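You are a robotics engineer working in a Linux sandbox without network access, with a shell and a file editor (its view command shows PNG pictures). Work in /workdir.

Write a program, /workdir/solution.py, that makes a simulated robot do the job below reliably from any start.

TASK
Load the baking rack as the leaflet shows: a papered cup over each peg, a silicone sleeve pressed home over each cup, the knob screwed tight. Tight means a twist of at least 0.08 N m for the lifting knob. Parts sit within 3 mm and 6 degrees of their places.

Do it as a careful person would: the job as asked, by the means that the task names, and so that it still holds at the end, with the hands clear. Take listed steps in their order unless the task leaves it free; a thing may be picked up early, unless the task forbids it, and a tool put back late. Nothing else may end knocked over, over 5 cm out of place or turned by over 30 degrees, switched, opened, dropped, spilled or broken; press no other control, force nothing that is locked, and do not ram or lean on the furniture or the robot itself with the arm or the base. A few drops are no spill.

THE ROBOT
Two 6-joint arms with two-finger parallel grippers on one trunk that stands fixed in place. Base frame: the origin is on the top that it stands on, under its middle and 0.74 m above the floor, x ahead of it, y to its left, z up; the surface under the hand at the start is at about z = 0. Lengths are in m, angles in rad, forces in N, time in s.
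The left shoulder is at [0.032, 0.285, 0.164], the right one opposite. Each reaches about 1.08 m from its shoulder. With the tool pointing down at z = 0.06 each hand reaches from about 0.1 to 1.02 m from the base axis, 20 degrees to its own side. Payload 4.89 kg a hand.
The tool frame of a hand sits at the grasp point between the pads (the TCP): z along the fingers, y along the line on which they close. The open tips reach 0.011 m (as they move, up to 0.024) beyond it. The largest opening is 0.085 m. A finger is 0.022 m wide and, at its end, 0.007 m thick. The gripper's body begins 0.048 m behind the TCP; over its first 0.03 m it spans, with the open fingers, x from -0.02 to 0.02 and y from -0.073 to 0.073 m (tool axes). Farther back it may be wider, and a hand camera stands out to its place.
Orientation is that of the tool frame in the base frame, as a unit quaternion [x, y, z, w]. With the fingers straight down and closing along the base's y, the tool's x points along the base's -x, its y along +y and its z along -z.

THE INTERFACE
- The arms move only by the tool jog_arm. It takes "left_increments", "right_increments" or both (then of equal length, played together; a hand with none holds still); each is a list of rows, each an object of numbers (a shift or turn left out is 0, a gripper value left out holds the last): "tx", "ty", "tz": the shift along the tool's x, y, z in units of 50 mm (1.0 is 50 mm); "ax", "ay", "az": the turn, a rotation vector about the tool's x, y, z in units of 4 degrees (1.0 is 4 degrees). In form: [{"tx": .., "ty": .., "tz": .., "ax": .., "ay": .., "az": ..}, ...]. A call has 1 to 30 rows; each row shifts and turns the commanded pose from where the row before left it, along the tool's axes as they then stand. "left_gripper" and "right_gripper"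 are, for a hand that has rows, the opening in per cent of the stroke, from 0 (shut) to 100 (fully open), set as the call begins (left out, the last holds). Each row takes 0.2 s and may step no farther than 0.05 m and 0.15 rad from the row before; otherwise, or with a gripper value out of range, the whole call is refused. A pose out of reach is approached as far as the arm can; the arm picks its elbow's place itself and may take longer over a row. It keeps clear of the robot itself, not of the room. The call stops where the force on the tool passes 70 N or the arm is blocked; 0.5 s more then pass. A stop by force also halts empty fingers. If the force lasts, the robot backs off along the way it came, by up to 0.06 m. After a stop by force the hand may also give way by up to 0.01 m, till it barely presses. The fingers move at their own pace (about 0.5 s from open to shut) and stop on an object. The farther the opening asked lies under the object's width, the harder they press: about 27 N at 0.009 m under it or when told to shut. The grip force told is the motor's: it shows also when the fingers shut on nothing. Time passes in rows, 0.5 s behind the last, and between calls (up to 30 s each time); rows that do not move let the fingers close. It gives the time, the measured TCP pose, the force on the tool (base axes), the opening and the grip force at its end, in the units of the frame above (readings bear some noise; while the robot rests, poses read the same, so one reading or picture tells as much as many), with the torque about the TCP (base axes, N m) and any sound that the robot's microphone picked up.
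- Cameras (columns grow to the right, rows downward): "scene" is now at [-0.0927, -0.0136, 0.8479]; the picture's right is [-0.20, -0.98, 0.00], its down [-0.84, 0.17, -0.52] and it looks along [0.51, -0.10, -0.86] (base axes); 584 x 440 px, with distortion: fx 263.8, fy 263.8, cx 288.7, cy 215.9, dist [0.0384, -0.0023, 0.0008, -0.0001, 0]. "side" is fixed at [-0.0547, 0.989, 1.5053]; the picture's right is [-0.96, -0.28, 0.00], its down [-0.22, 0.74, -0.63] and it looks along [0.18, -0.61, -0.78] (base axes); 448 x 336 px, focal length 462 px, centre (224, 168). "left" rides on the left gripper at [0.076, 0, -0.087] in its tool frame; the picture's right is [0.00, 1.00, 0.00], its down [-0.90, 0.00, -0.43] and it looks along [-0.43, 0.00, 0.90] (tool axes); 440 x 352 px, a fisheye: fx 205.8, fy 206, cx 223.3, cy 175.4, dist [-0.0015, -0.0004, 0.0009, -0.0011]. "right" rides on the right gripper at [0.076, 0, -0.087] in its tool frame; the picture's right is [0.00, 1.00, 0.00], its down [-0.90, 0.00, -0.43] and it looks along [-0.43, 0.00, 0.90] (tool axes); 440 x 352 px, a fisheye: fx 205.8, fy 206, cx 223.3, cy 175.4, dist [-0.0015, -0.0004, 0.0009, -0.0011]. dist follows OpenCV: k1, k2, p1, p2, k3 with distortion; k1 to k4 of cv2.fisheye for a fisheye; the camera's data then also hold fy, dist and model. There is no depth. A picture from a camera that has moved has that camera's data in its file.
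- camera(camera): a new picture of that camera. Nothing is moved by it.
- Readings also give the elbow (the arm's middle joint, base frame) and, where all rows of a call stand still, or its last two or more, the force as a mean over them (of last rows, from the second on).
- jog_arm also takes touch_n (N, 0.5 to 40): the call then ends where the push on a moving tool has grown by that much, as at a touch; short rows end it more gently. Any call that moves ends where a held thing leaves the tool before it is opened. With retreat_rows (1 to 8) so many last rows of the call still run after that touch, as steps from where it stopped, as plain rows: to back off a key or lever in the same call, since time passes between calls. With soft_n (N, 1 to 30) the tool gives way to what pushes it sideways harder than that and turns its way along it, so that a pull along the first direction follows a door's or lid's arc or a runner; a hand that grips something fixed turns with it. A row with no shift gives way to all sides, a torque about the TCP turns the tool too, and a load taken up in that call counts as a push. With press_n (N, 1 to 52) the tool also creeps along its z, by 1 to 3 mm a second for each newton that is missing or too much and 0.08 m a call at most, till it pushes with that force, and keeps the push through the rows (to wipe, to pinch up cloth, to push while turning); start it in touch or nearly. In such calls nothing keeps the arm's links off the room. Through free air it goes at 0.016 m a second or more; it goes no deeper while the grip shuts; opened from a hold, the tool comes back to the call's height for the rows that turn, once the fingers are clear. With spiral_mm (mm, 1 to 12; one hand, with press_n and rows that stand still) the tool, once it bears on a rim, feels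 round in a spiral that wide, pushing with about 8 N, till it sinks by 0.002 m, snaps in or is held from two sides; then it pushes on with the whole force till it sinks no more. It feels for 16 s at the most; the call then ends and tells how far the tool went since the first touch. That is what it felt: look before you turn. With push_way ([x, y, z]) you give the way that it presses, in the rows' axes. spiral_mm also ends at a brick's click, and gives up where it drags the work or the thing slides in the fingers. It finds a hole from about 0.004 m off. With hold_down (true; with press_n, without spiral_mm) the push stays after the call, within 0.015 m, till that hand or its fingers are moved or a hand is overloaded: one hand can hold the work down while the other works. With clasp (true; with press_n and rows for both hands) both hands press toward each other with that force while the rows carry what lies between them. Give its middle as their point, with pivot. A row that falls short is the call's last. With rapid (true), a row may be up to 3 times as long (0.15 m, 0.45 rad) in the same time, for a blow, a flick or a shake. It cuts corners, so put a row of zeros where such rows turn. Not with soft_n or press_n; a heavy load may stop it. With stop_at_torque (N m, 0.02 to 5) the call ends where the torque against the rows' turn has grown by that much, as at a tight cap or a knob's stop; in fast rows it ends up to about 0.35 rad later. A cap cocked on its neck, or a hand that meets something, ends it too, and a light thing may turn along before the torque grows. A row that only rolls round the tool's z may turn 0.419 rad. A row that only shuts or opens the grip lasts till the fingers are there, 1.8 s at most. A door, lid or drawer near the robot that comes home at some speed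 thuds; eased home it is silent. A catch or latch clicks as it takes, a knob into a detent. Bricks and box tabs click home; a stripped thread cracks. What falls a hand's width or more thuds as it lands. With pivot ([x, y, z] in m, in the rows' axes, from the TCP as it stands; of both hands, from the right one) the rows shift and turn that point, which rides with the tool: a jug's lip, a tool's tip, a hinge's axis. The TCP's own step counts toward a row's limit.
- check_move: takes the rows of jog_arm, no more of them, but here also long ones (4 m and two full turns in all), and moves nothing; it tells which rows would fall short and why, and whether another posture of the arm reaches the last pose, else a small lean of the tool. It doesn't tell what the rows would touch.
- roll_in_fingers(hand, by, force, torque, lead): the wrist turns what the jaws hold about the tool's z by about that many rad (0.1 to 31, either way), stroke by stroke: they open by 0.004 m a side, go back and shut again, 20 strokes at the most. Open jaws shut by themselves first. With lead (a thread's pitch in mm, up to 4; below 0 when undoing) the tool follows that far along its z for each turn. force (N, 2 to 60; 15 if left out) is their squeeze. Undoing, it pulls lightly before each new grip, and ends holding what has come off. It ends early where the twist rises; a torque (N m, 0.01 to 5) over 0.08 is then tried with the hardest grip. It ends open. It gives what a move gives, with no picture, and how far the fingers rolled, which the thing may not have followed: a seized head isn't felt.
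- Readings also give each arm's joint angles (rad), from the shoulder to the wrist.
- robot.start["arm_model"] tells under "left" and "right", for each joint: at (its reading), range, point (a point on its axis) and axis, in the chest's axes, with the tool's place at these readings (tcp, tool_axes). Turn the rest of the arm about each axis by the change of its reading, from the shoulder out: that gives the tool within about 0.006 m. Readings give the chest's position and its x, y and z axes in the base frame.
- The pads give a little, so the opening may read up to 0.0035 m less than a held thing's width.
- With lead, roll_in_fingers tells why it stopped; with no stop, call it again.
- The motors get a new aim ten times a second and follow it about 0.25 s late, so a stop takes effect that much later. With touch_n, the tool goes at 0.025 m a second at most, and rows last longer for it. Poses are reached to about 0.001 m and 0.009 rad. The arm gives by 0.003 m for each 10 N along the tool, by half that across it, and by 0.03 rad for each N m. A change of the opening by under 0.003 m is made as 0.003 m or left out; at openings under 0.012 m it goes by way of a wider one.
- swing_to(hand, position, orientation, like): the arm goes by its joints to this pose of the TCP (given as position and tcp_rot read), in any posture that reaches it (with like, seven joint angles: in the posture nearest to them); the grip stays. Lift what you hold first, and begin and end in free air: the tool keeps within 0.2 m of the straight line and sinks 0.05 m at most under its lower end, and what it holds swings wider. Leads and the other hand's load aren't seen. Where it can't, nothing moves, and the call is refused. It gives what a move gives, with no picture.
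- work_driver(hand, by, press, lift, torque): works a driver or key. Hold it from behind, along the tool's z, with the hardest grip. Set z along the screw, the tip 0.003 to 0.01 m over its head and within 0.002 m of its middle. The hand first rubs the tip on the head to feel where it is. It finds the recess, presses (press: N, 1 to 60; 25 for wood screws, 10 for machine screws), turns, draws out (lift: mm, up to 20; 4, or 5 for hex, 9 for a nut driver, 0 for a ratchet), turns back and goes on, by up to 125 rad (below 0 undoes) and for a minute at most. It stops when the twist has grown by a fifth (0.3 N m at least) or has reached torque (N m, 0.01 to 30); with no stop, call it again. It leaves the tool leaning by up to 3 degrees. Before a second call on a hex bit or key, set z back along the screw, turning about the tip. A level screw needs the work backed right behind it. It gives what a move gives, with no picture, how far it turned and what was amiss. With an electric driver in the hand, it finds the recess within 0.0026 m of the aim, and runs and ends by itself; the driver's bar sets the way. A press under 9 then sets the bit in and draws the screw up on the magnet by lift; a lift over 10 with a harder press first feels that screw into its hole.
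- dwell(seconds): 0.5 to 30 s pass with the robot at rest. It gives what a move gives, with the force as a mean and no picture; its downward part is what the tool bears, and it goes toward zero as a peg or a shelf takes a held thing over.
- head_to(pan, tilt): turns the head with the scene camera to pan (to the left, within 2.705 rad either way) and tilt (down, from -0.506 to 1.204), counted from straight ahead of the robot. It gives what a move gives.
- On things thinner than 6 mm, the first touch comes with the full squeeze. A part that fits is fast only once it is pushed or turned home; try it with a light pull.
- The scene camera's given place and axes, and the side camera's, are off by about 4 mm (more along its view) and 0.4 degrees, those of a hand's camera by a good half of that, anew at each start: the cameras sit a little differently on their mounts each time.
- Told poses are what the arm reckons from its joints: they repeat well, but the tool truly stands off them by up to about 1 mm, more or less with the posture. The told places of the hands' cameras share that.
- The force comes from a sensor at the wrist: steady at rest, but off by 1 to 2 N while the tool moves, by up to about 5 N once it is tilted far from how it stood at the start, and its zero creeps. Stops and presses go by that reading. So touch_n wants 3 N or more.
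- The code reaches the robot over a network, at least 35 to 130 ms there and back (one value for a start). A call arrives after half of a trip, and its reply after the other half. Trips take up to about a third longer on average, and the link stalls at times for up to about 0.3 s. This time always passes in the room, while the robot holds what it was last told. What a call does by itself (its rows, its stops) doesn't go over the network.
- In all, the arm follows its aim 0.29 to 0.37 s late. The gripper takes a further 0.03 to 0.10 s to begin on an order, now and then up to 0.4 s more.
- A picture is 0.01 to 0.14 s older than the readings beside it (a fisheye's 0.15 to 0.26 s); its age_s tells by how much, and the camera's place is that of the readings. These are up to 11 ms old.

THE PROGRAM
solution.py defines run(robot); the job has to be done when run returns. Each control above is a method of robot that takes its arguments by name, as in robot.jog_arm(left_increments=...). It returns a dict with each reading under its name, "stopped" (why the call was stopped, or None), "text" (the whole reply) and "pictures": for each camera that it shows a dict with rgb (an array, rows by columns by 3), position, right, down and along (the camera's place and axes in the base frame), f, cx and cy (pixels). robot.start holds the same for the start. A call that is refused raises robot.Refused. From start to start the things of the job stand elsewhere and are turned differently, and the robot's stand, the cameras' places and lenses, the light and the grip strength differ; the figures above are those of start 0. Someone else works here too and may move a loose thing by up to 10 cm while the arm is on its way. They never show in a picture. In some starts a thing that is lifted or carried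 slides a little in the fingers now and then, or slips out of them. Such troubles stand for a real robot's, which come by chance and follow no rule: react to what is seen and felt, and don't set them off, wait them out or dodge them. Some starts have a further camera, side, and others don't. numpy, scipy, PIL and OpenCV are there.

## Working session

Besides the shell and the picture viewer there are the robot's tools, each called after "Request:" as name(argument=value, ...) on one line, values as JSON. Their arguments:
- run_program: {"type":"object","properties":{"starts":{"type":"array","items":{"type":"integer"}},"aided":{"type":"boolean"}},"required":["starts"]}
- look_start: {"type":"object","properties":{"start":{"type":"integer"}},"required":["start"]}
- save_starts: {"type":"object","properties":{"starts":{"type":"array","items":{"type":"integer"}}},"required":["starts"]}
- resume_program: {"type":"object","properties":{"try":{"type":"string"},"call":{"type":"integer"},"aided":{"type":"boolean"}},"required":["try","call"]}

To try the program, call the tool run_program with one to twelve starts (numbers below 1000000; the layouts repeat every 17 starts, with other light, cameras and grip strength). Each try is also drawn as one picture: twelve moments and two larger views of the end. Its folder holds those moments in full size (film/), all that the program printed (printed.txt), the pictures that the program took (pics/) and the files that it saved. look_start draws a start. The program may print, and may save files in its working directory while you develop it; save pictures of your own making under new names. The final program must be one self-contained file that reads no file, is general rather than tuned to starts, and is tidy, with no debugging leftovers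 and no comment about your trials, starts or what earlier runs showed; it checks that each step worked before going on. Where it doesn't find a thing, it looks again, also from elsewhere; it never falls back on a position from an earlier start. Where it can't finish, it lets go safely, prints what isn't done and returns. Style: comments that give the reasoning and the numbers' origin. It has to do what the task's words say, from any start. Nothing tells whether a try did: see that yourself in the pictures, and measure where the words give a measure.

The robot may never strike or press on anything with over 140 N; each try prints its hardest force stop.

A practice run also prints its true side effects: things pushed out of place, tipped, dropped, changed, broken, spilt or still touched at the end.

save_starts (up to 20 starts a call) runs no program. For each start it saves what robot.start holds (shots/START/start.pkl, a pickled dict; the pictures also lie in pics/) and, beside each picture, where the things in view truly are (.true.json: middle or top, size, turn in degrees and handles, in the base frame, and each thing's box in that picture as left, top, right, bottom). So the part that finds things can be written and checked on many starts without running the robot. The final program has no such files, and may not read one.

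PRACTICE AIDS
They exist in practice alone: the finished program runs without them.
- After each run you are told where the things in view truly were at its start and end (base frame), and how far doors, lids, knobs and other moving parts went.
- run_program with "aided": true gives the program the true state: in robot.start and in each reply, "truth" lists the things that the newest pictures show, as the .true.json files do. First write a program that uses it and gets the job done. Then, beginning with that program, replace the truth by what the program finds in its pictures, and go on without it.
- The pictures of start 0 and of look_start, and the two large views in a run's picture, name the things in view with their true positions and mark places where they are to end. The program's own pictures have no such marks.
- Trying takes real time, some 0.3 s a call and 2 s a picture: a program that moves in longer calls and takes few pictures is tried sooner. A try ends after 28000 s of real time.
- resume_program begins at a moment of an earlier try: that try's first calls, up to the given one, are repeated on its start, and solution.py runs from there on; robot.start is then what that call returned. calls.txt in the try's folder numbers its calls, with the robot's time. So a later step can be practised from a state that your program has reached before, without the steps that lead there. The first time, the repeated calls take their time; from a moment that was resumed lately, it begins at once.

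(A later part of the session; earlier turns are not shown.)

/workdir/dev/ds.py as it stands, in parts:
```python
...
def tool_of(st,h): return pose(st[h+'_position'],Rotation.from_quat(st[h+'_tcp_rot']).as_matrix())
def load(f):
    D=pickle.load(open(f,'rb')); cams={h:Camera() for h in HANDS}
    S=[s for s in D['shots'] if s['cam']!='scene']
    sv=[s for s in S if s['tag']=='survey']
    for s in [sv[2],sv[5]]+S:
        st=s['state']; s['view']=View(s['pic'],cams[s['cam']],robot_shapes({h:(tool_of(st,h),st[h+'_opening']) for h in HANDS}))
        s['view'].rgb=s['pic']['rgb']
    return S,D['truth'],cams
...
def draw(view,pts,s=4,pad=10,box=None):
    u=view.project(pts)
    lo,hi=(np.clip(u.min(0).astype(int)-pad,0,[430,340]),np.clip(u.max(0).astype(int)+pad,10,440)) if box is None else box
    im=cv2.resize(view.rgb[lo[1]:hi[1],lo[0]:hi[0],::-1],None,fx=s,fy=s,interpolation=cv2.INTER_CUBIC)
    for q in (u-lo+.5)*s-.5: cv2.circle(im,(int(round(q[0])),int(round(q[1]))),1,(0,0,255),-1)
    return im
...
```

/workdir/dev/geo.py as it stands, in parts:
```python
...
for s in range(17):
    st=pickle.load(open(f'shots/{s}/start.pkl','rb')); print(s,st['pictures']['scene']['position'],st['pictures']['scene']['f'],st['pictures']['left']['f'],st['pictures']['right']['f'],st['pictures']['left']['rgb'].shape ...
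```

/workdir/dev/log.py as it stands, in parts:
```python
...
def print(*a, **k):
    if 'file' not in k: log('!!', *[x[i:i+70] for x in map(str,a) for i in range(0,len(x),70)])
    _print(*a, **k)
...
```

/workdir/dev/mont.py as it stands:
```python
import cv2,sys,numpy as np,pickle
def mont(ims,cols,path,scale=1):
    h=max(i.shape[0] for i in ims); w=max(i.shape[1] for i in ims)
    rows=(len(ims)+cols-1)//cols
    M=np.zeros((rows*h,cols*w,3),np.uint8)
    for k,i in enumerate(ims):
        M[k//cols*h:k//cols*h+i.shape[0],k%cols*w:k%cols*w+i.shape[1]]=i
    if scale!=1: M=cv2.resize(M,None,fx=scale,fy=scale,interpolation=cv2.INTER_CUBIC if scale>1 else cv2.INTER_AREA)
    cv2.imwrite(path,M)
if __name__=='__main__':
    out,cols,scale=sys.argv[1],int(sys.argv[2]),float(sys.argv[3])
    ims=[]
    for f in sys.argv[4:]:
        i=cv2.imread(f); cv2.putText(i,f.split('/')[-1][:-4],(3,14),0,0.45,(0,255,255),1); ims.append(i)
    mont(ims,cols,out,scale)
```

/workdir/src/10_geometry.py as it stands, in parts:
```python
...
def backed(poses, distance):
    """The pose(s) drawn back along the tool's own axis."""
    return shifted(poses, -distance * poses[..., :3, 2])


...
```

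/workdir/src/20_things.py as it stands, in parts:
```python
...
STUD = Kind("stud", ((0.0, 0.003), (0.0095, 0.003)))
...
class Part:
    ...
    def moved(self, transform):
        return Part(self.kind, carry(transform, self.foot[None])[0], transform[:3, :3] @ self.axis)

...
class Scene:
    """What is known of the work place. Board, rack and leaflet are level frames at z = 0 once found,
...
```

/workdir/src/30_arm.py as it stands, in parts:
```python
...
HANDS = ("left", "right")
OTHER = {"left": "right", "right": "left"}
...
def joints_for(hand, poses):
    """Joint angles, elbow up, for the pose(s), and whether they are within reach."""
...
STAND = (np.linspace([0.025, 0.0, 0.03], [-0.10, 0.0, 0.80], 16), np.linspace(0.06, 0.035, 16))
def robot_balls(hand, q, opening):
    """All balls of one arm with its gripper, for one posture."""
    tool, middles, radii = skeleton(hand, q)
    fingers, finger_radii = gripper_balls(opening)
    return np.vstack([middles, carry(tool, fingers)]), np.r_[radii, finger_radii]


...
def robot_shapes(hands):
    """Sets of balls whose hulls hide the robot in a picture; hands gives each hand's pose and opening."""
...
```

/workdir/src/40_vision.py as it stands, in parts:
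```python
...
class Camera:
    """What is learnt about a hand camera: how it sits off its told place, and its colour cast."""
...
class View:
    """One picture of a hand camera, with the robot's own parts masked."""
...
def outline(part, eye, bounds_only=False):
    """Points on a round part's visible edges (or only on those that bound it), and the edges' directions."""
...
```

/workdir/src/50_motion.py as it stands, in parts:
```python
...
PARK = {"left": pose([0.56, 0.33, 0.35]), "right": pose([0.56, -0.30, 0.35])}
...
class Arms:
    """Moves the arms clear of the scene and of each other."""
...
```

```bash
cd /workdir && cat > dev/cma.py <<'E'
exec(open('/workdir/dev/ds.py').read()); exec(open('src/50_motion.py').read())
import re,collections
O=pickle.load(open('runs/011_start0/cm.pkl','rb'))
an=['base']*4+['shoulder']*4+['upper']*9+['elbow']*3+['fore']*9+['w1']*4+['w2']*2+['w3']*3
gn=['body','body','mount','cam']+['palm','knuckle','link','follow','pad','tip','pad','tip']*2
names=an+gn
def pairs(h,T):
    m,r=robot_balls(h,joints_for(h,T)[0],.085); om,orr=robot_balls(OTHER[h],joints_for(OTHER[h],PARK[OTHER[h]])[0],.085)
    D=lambda a,ra,b,rb:np.linalg.norm(a[:,None]-b,axis=2)-ra[:,None]-rb
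    res={}
    for tag,i0,b,rb,nb in (('own',29,m[:17],r[:17],an),('other',17,om,orr,names),('stand',8,STAND[0],STAND[1],['s%d'%k for k in range(16)])):
        d=D(m[i0:],r[i0:],b,rb); i,j=np.unravel_index(d.argmin(),d.shape); res[tag]=(d.min(),names[i0+i],nb[j])
    return res
G=collections.defaultdict(list); OK=collections.defaultdict(list); data=[]
for h,path,t in O:
    m=re.search(r'\(row (\d+): ([^;]*); short by ([\d.]+) m',t)
    n=int(m.group(1)) if m else len(path)
    for k in range(len(path)-18,min(n,len(path))):
        data.append((h,path[k],0))
        for tag,v in pairs(h,path[k]).items():
            if v[0]<.05: OK[(tag,)+v[1:]].append(v[0])
    if m:
        if n<len(path)-18: G[('early',m.group(2))].append(0); continue
        data.append((h,path[n],1))
        p=pairs(h,path[n]); tag=min(p,key=lambda k:p[k][0])
        G[(m.group(2)[14:],tag)+p[tag][1:]].append(p[tag][0])
for k,v in sorted(G.items()): print(k,np.sort(np.round(np.array(v)*1000).astype(int)).tolist(),'ok from',np.round(1000*min(OK.get(k[1:],[1]))))
pickle.dump(data,open('v/cmdata.pkl','wb'))
E
python dev/cma.py
```

```text
('early', 'the arm would meet the other arm') [0] ok from 1000
('meet the other arm', 'other', 'body', 'shoulder') [13, 19, 40] ok from 21.0
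('meet the other arm', 'other', 'cam', 'shoulder') [-1, 1, 2, 6, 7, 8, 9, 11, 13, 19, 19] ok from 4.0
('meet the other arm', 'other', 'cam', 'upper') [-9, -4, -2, 3, 5, 6, 9, 14, 18, 20, 22] ok from -4.0
('meet the other arm', 'other', 'follow', 'shoulder') [-1, 1, 7, 11, 11, 12, 15, 15, 16, 17, 17, 18, 19, 20, 24] ok from 5.0
('meet the other arm', 'other', 'knuckle', 'shoulder') [0, 3, 17, 19] ok from 4.0
('meet the other arm', 'other', 'knuckle', 'upper') [28] ok from 31.0
('meet the other arm', 'other', 'link', 'shoulder') [-2, 6, 7, 12, 19] ok from 3.0
('meet the other arm', 'other', 'link', 'upper') [18] ok from 23.0
('meet the other arm', 'other', 'tip', 'shoulder') [6, 9, 9, 17, 18, 19] ok from 12.0
('meet the other arm', 'other', 'tip', 'upper') [26] ok from 1000
('meet the other arm', 'other', 'w1', 'upper') [-12, -3, -3, 15] ok from -6.0
('meet the other arm', 'other', 'w2', 'shoulder') [27] ok from 26.0
('meet the other arm', 'other', 'w2', 'upper') [-8, 6, 7] ok from -3.0
('meet the other arm', 'other', 'w3', 'upper') [-5, -2, -2, 2, 12, 25] ok from 1.0
('meet the other arm', 'stand', 'elbow', 's7') [14] ok from -23.0
('meet the other arm', 'stand', 'elbow', 's8') [-13] ok from -10.0
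('meet the other arm', 'stand', 'follow', 's1') [11] ok from -33.0
('meet the other arm', 'stand', 'w1', 's5') [-18] ok from -15.0
("meet the robot's body", 'own', 'cam', 'shoulder') [8, 9, 10, 10, 12, 12, 14, 16, 16, 23] ok from 17.0
("meet the robot's body", 'own', 'follow', 'shoulder') [11, 12, 12, 13, 17, 23, 23] ok from 17.0
("meet the robot's body", 'own', 'knuckle', 'shoulder') [5, 22] ok from 16.0
("meet the robot's body", 'own', 'link', 'shoulder') [15, 22] ok from 23.0
("meet the robot's body", 'own', 'tip', 'base') [25] ok from 23.0
("meet the robot's body", 'own', 'tip', 'shoulder') [13, 16, 17] ok from 19.0
("meet the robot's body", 'own', 'w1', 'base') [24] ok from 29.0
("meet the robot's body", 'stand', 'follow', 's1') [-34] ok from -33.0
("meet the robot's body", 'stand', 'w2', 's5') [-58] ok from -59.0
```

```bash
cd /workdir && sed -n 60,64p runs/010_start0/calls.txt | cut -c1-250; cat > dev/ld.py <<'E'
exec(open('/workdir/dev/ds.py').read()); exec(open('src/50_motion.py').read()+open('src/60_plan.py').read())
KINDS={k.name:k for k in (CUP,SLEEVE,KNOB,PEG,STUD)}
def shots(run):
    S=pickle.load(open(glob.glob(f'/workdir/runs/{run}*/shots.pkl')[0],'rb')); return S
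def view_of(s,mount=None):
    c=Camera(); c.mount=s['mount'] if mount is None else mount; c.board_hue=s['hue']; st=s['state']
    v=View(s['pic'],c,robot_shapes({h:(tool_of(st,h),st[h+'_opening']) for h in HANDS})); v.rgb=s['pic']['rgb']; return v
def scene_of(s):
    sc=Scene(); sc.board,sc.leaflet,sc.rack=s['board'],s['leaflet'],s['rack']; sc.on_peg=[KINDS[k] for k in s['on_peg']]; sc.on_post=KINDS[s['on_post']]
    sc.loose=[Part(KINDS[k],f,a) for k,f,a in s['loose']]; return sc
def arms_of(s):
    class R: start=s['state']
    A=Arms(R,scene_of(s)); return A
def held_of(s): return Part(KINDS[s['held'][0]],*s['held'][1:]).moved(tool_of(s['state'],s['cam']))
def truth_near(s,p):
    c=[t for t in s['truth'] or [] if t['name'].endswith(p.kind.name)]
    return min(c,key=lambda t:np.linalg.norm(t['centre']-p.middle)) if c else None
E
cat > dev/t12.py <<'E'
exec(open('/workdir/dev/ld.py').read())
src=open('dev/cma.py').read(); exec(src[src.index("an=["):src.index("G=coll")])
S=shots('010')
for k in (14,22,30):
    T=tool_of(S[k]['state'],'right'); print(T[:3,3],S[k]['state']['left_position'],[ (a,round(b[0],3),b[1:]) for a,b in pairs('right',backed(T,-.05)).items()])
ims=[]
for k,s in enumerate(S[:83]):
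    if s['held']:
        v=view_of(s); p=held_of(s); t=truth_near(s,p); print(k,p.kind.name,(p.middle*1000).round(1),t['centre'],t['tilt'],np.degrees(p.tilt).round())
        im=draw(v,outline(p,v.eye)[0],3,box=(np.array([150,130]),np.array([300,310]))); ims.append(im)
mont(ims,5,'v/a.png',.8)
E
python dev/t12.py
```

```text
60 108.0 s jog_arm
61 109.7 s jog_arm
62 110.5 s jog_arm
63 112.0 s jog_arm
64 117.2 s jog_arm
[0.2056 0.2909 0.1339] [0.5617, 0.328, 0.3504] [('own', np.float64(0.298), ('w1', 'upper')), ('other', np.float64(0.029), ('w2', 'upper')), ('stand', np.float64(0.041), ('elbow', 's9'))]
[0.2063 0.2902 0.1343] [0.5602, 0.3306, 0.3491] [('own', np.float64(0.298), ('w1', 'upper')), ('other', np.float64(0.029), ('w2', 'upper')), ('stand', np.float64(0.041), ('elbow', 's9'))]
[0.2057 0.2905 0.1338] [0.5606, 0.331, 0.3496] [('own', np.float64(0.298), ('w1', 'upper')), ('other', np.float64(0.029), ('w2', 'upper')), ('stand', np.float64(0.04), ('elbow', 's9'))]
12 cup [347.8  36.8  98.4] [0.348, 0.037, 0.099] 0 0.0
47 cup [270.8  37.4  99.2] [0.271, 0.038, 0.099] 0 0.0
50 cup [346.6 -37.5  97.6] [0.347, -0.038, 0.098] 0 0.0
53 cup [271.5 -38.5  99. ] [0.271, -0.039, 0.098] 3 0.0
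56 sleeve [270.8 -38.9 121.7] [0.271, -0.039, 0.123] 2 0.0
60 sleeve [346.9 -38.6 120.6] [0.347, -0.039, 0.121] 1 0.0
64 sleeve [273.3  37.  121.4] [0.273, 0.036, 0.129] 1 0.0
68 sleeve [347.   37.8 120.3] [0.347, 0.038, 0.12] 2 0.0
78 knob [ 249.  -261.    61.6] [0.249, -0.261, 0.063] 2 0.0
81 knob [309.8   0.3 141.2] [0.309, 0.0, 0.142] 4 0.0
82 knob [310.9  -0.3 127.8] [0.31, -0.001, 0.128] 0 0.0
```

View /workdir/v/a.png

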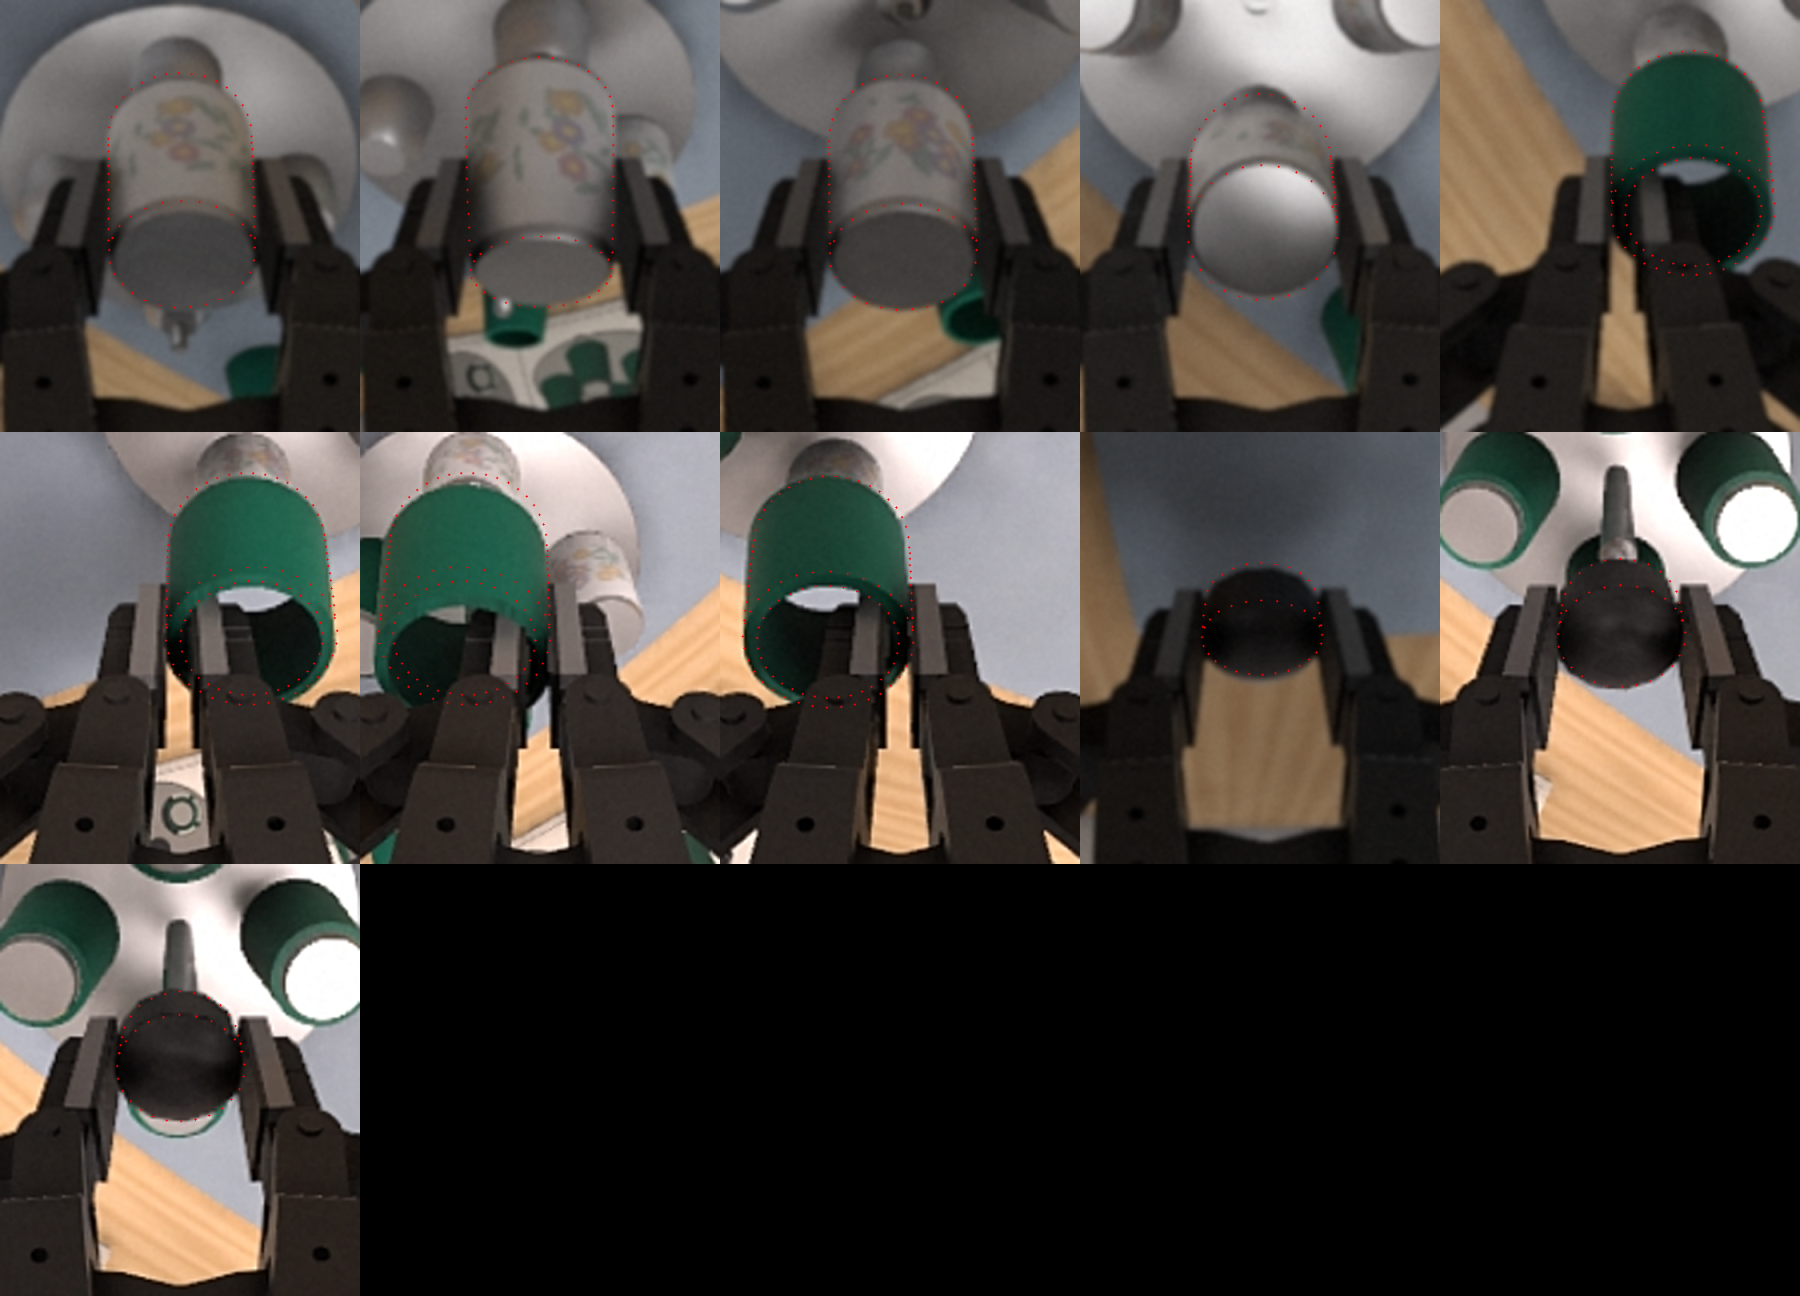

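```bash
cd /workdir && ls -la . src dev runs && wc -l src/*.py && cat build.sh && cat src/00_head.py src/10_geometry.py src/20_things.py
```

```text
.:
total 116
drwxr-xr-x 10 agent agent  4096 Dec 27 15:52 .
drwxr-xr-x 22 root  root   4096 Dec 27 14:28 ..
drwxr-xr-x  2 agent agent  4096 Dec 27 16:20 __pycache__
-rwxr-xr-x  1 agent agent    89 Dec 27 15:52 build.sh
drwxr-xr-x  2 agent agent  4096 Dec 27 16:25 dev
drwxr-xr-x  2 agent agent  4096 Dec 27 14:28 pics
drwxr-xr-x 19 agent agent  4096 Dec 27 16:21 runs
drwxr-xr-x 19 agent agent  4096 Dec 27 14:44 shots
-rw-r--r--  1 agent agent 71676 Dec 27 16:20 solution.py
drwxr-xr-x  2 agent agent  4096 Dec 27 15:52 src
drwxr-xr-x  3 agent agent  4096 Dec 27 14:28 start0
drwxr-xr-x  2 agent agent  4096 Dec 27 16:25 v

dev:
total 136
drwxr-xr-x  2 agent agent 4096 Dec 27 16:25 .
drwxr-xr-x 10 agent agent 4096 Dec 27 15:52 ..
-rw-r--r--  1 agent agent 2721 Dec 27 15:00 base.py
-rw-r--r--  1 agent agent  619 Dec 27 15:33 ch.py
-rw-r--r--  1 agent agent 1164 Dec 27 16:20 cm.py
-rw-r--r--  1 agent agent 1652 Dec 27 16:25 cma.py
-rw-r--r--  1 agent agent 2740 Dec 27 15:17 collect.py
-rw-r--r--  1 agent agent 1283 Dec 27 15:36 ds.py
-rw-r--r--  1 agent agent 1563 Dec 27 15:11 geo.py
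-rw-r--r--  1 agent agent 8907 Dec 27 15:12 k.py
-rw-r--r--  1 agent agent  678 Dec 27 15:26 kn.py
-rw-r--r--  1 agent agent  775 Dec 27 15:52 knobtest.py
-rw-r--r--  1 agent agent 1111 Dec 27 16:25 ld.py
-rw-r--r--  1 agent agent 2012 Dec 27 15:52 log.py
-rw-r--r--  1 agent agent 1775 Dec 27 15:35 lv.py
-rw-r--r--  1 agent agent 5255 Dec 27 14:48 meas.py
-rw-r--r--  1 agent agent  719 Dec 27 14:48 mont.py
-rw-r--r--  1 agent agent  629 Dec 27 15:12 t1.py
-rw-r--r--  1 agent agent 1538 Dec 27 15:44 t10.py
-rw-r--r--  1 agent agent 1141 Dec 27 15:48 t11.py
-rw-r--r--  1 agent agent  649 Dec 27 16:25 t12.py
-rw-r--r--  1 agent agent 1086 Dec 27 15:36 t2.py
-rw-r--r--  1 agent agent  822 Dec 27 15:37 t3.py
-rw-r--r--  1 agent agent 1698 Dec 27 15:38 t4.py
-rw-r--r--  1 agent agent 1905 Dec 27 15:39 t5.py
-rw-r--r--  1 agent agent 1164 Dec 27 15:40 t6.py
-rw-r--r--  1 agent agent  529 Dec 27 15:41 t7.py
-rw-r--r--  1 agent agent  552 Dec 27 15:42 t8.py
-rw-r--r--  1 agent agent  827 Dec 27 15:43 t9.py
-rw-r--r--  1 agent agent  530 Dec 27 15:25 view.py
-rw-r--r--  1 agent agent  456 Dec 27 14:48 z.py

runs:
total 76
drwxr-xr-x 19 agent agent 4096 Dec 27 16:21 .
drwxr-xr-x 10 agent agent 4096 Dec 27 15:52 ..
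drwxr-xr-x  4 agent agent 4096 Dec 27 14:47 002_start0
drwxr-xr-x  4 agent agent 4096 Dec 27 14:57 003_start4
drwxr-xr-x  4 agent agent 4096 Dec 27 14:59 004_start4
drwxr-xr-x  4 agent agent 4096 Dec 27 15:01 005_start4
drwxr-xr-x  4 agent agent 4096 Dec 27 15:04 006_start4
drwxr-xr-x  4 agent agent 4096 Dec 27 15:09 007_start4
drwxr-xr-x  4 agent agent 4096 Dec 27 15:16 008_start9
drwxr-xr-x  4 agent agent 4096 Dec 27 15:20 009_start11
drwxr-xr-x  4 agent agent 4096 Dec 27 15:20 009_start13
drwxr-xr-x  4 agent agent 4096 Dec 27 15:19 009_start15
drwxr-xr-x  4 agent agent 4096 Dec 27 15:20 009_start16
drwxr-xr-x  4 agent agent 4096 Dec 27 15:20 009_start2
drwxr-xr-x  4 agent agent 4096 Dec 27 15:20 009_start3
drwxr-xr-x  4 agent agent 4096 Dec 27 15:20 009_start6
drwxr-xr-x  4 agent agent 4096 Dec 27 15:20 009_start7
drwxr-xr-x  4 agent agent 4096 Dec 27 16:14 010_start0
drwxr-xr-x  4 agent agent 4096 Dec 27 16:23 011_start0

src:
total 92
drwxr-xr-x  2 agent agent  4096 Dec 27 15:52 .
drwxr-xr-x 10 agent agent  4096 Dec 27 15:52 ..
-rw-r--r--  1 agent agent   153 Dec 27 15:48 00_head.py
-rw-r--r--  1 agent agent  3055 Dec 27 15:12 10_geometry.py
-rw-r--r--  1 agent agent  5697 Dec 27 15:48 20_things.py
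-rw-r--r--  1 agent agent  6506 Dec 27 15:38 30_arm.py
-rw-r--r--  1 agent agent 14929 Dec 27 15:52 40_vision.py
-rw-r--r--  1 agent agent  7550 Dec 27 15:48 45_parts.py
-rw-r--r--  1 agent agent  7449 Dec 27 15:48 50_motion.py
-rw-r--r--  1 agent agent  9974 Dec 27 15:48 60_plan.py
-rw-r--r--  1 agent agent 15199 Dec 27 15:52 70_job.py
    7 src/00_head.py
   87 src/10_geometry.py
  130 src/20_things.py
  124 src/30_arm.py
  281 src/40_vision.py
  119 src/45_parts.py
  141 src/50_motion.py
  171 src/60_plan.py
  298 src/70_job.py
 1358 total
#!/bin/sh
cd /workdir; cat src/*.py "$@" > solution.py; python -m py_compile solution.py
import itertools
from dataclasses import dataclass

import cv2
import numpy as np
from scipy import ndimage
from scipy.spatial.transform import Rotation


# ------------------------------------------------------------------ geometry

X, Y, UP = np.eye(3)
DOWN = np.diag([-1.0, 1.0, -1.0])  # tool axes: fingers down, hand camera toward the robot


def unit(v):
    return v / np.maximum(np.linalg.norm(v, axis=-1, keepdims=True), 1e-12)


def dot(a, b):
    return (a * b).sum(-1)


def turn(axis, angle):
    """Rotation matrix (or a stack of them, for an array of angles) about a unit axis."""
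    vectors = np.multiply.outer(angle, axis)
    return Rotation.from_rotvec(vectors.reshape(-1, 3)).as_matrix().reshape(np.shape(angle) + (3, 3))


def pose(position, axes=DOWN):
    """4 x 4 pose(s) from position(s) and axes."""
    position, axes = np.asarray(position, float), np.asarray(axes, float)
    out = np.zeros(np.broadcast_shapes(position.shape[:-1], axes.shape[:-2]) + (4, 4))
    out[..., :3, :3], out[..., :3, 3], out[..., 3, 3] = axes, position, 1.0
    return out


def shifted(poses, shift):
    out = np.array(poses)
    out[..., :3, 3] += shift
    return out


def backed(poses, distance):
    """The pose(s) drawn back along the tool's own axis."""
    return shifted(poses, -distance * poses[..., :3, 2])


def carry(poses, points):
    """Points given in the frame of the pose(s), in the base frame."""
    return points @ np.swapaxes(poses[..., :3, :3], -1, -2) + poses[..., None, :3, 3]


def across(axis):
    """Two unit vectors that make a right-handed frame with the axis."""
    first = unit(np.cross(np.where(np.abs(axis[..., 1:2]) < 0.9, Y, X), axis))
    return first, np.cross(axis, first)


def frame_at(origin, axis):
    return pose(origin, np.stack([*across(axis), axis], -1))


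def angle_between(a, b):
    return np.arccos(np.clip(dot(a, b), -1.0, 1.0))


def gap(a, b):
    """Distance and angle between two poses."""
    twist = Rotation.from_matrix(a[:3, :3].T @ b[:3, :3])
    return np.linalg.norm(a[:3, 3] - b[:3, 3]), twist.magnitude()


def line(a, b, step=0.02, swing=0.1):
    """Poses from a to b, both included, in a straight line and turning evenly."""
    distance, angle = gap(a, b)
    t = np.linspace(0, 1, 1 + max(1, int(np.ceil(max(distance / step, angle / swing)))))[:, None]
    twist = Rotation.from_matrix(a[:3, :3].T @ b[:3, :3]).as_rotvec()
    return pose(a[:3, 3] + t * (b[:3, 3] - a[:3, 3]), a[:3, :3] @ Rotation.from_rotvec(t * twist).as_matrix())


def box_distance(points, frame, half):
    d = np.abs((points - frame[:3, 3]) @ frame[:3, :3]) - half
    return np.linalg.norm(np.maximum(d, 0), axis=-1) + np.minimum(d.max(-1), 0)


def cone_distance(points, foot, axis, height, foot_radius, top_radius):
    """Distance to a cut-off cone; near enough for slender tapers."""
    offset = points - foot
    along = offset @ axis
    radius = foot_radius + (top_radius - foot_radius) * np.clip(along / height, 0, 1)
    out = np.sqrt(np.maximum(dot(offset, offset) - along**2, 0)) - radius
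    over = np.abs(along - height / 2) - height / 2
    return np.hypot(np.maximum(out, 0), np.maximum(over, 0)) + np.minimum(np.maximum(out, over), 0)


# ------------------------------------------------------------------ the things
# Sizes are those of the things as measured in close hand-camera pictures and by touch.

@dataclass(frozen=True)
class Kind:
    """A round part: (height, radius) of its rims, foot first, the way up that it is fitted."""
    name: str
    rims: tuple
    wall: float = 0.0  # thickness, for a tube that is open at both ends

    @property
    def height(self):
        return self.rims[-1][0]

    @property
    def radius(self):
        return max(radius for _, radius in self.rims)


CUP = Kind("cup", ((0.0, 0.0227), (0.055, 0.0163)))
SLEEVE = Kind("sleeve", ((0.0, 0.0259), (0.051, 0.0206)), wall=0.0035)
KNOB = Kind("knob", ((0.0, 0.007), (0.003, 0.0156), (0.016, 0.0156), (0.021, 0.0)))
PLATE = Kind("plate", ((0.0, 0.0844), (0.007, 0.0844)))
PEG = Kind("peg", ((0.0, 0.0185), (0.022, 0.0166), (0.0305, 0.0111)))
POST = Kind("post", ((0.0, 0.006), (0.0805, 0.006)))
STUD = Kind("stud", ((0.0, 0.003), (0.0095, 0.003)))

BOARD_HALF = np.array([0.115, 0.33, 0.0055])
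BOARD_TOP, PLATE_TOP, PEG_CIRCLE = 0.011, 0.021, 0.0538
LABEL = np.array([(x, y, BOARD_TOP) for x in (-0.117, -0.098) for y in (0.207, 0.326)])  # in the board's frame
LEAFLET_WIDTH, LEAFLET_LENGTH, LEAFLET_LEAN = 0.42, 0.282, np.radians(20)


@dataclass(eq=False)
class Part:
    kind: Kind
    foot: np.ndarray
    axis: np.ndarray

    @classmethod
    def about(cls, kind, middle, axis):
        return cls(kind, middle - axis * kind.height / 2, axis)

    @property
    def middle(self):
        return self.foot + self.axis * self.kind.height / 2

    @property
    def frame(self):
        return frame_at(self.foot, self.axis)

    @property
    def tilt(self):
        return angle_between(self.axis, UP)

    def moved(self, transform):
        return Part(self.kind, carry(transform, self.foot[None])[0], transform[:3, :3] @ self.axis)

    def rim_points(self):
        rings = [ring(radius, height, np.linspace(0, 2 * np.pi, 16, endpoint=False)) for height, radius in self.kind.rims]
        return carry(self.frame, np.vstack(rings))

    def distance(self, points):
        rims, widest = self.kind.rims, self.kind.radius
        top_radius = rims[-1][1] if len(rims) == 2 else widest  # a bulging part counts as a drum
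        return cone_distance(points, self.foot, self.axis, self.kind.height, widest, top_radius)


def ring(radius, height, angles):
    return np.stack(np.broadcast_arrays(radius * np.cos(angles), radius * np.sin(angles), height), -1)


def flat_frame(x, y, yaw, z=0.0):
    return pose(np.stack(np.broadcast_arrays(x, y, z), -1), turn(UP, yaw))


SHEET = pose(np.zeros(3), turn(Y, LEAFLET_LEAN))  # in the leaflet's frame: x out of its back, z up the sheet
PEG_FEET = ring(PEG_CIRCLE, PLATE_TOP, np.pi / 4 + np.pi / 2 * np.arange(4))  # in the rack's frame
POST_TOP = PLATE_TOP + POST.height


class Scene:
    """What is known of the work place. Board, rack and leaflet are level frames at z = 0 once found,
    the first two under their middles, the leaflet's in the middle of its lower front edge."""

    # The arms keep within these bounds, inside the walls behind and to the right of the top
    # and under the shelf over its far half.
    FAR, RIGHT, SHELF_FRONT, SHELF_UNDERSIDE = 0.68, -0.535, 0.36, 0.70

    def __init__(self):
        self.board = self.leaflet = self.rack = None
        self.loose = []
        self.on_peg = [PEG] * 4  # the outermost thing on each peg
        self.on_post = STUD

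    def rack_parts(self):
        """The rack with all that is on it: the four pegs' loads first."""
        places = [*zip(self.on_peg, PEG_FEET), (self.on_post, POST_TOP * UP), (POST, PLATE_TOP * UP), (PLATE, (PLATE_TOP - PLATE.height) * UP)]
        return [Part(kind, foot, UP).moved(self.rack) for kind, foot in places]

    def ground_height(self, points):
        inside = np.abs((points - self.board[:3, 3]) @ self.board[:3, :2]) < BOARD_HALF[:2]
        return BOARD_TOP * inside.all(-1)

    def ground_distance(self, points):
        """Distance to the top and the board on it."""
        if self.board is None:
            return points[..., 2] - BOARD_TOP
        return np.minimum(points[..., 2], box_distance(points, shifted(self.board, BOARD_TOP / 2 * UP), BOARD_HALF))

    def thing_distance(self, points, but=None):
        """Distance to everything that stands on the top or bounds it, but for what is at one part's place."""
        x, y, z = np.moveaxis(points, -1, 0)
        d = [self.FAR - x, y - self.RIGHT, np.maximum(self.SHELF_FRONT - x, self.SHELF_UNDERSIDE - z)]
        if self.leaflet is None:  # it could be anywhere behind the board
            d.append(np.maximum(0.40 - x, z - LEAFLET_LENGTH * np.cos(LEAFLET_LEAN)))
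        else:  # a tent card: its front and its back
            half = np.array([0.002, LEAFLET_WIDTH / 2, LEAFLET_LENGTH / 2])
            back = self.leaflet @ flat_frame(2 * LEAFLET_LENGTH * np.sin(LEAFLET_LEAN), 0.0, np.pi)
            d += [box_distance(points, side @ SHEET @ pose(half * [1, 0, 1], np.eye(3)), half) for side in (self.leaflet, back)]
        parts = self.loose + (self.rack_parts() if self.rack is not None else [])
        d += [part.distance(points) for part in parts if but is None or np.linalg.norm(part.middle - but.middle) > 0.02]
        return np.min(d, axis=0)

    def resting(self, kind, axis, places):
        """The middles that a part with this axis has when it rests on the ground at these places."""
        rim, places = Part.about(kind, np.zeros(3), axis).rim_points(), places * [1, 1, 0]
        return places + (self.ground_height(places[..., None, :] + rim) - rim[:, 2]).max(-1)[..., None] * UP
```

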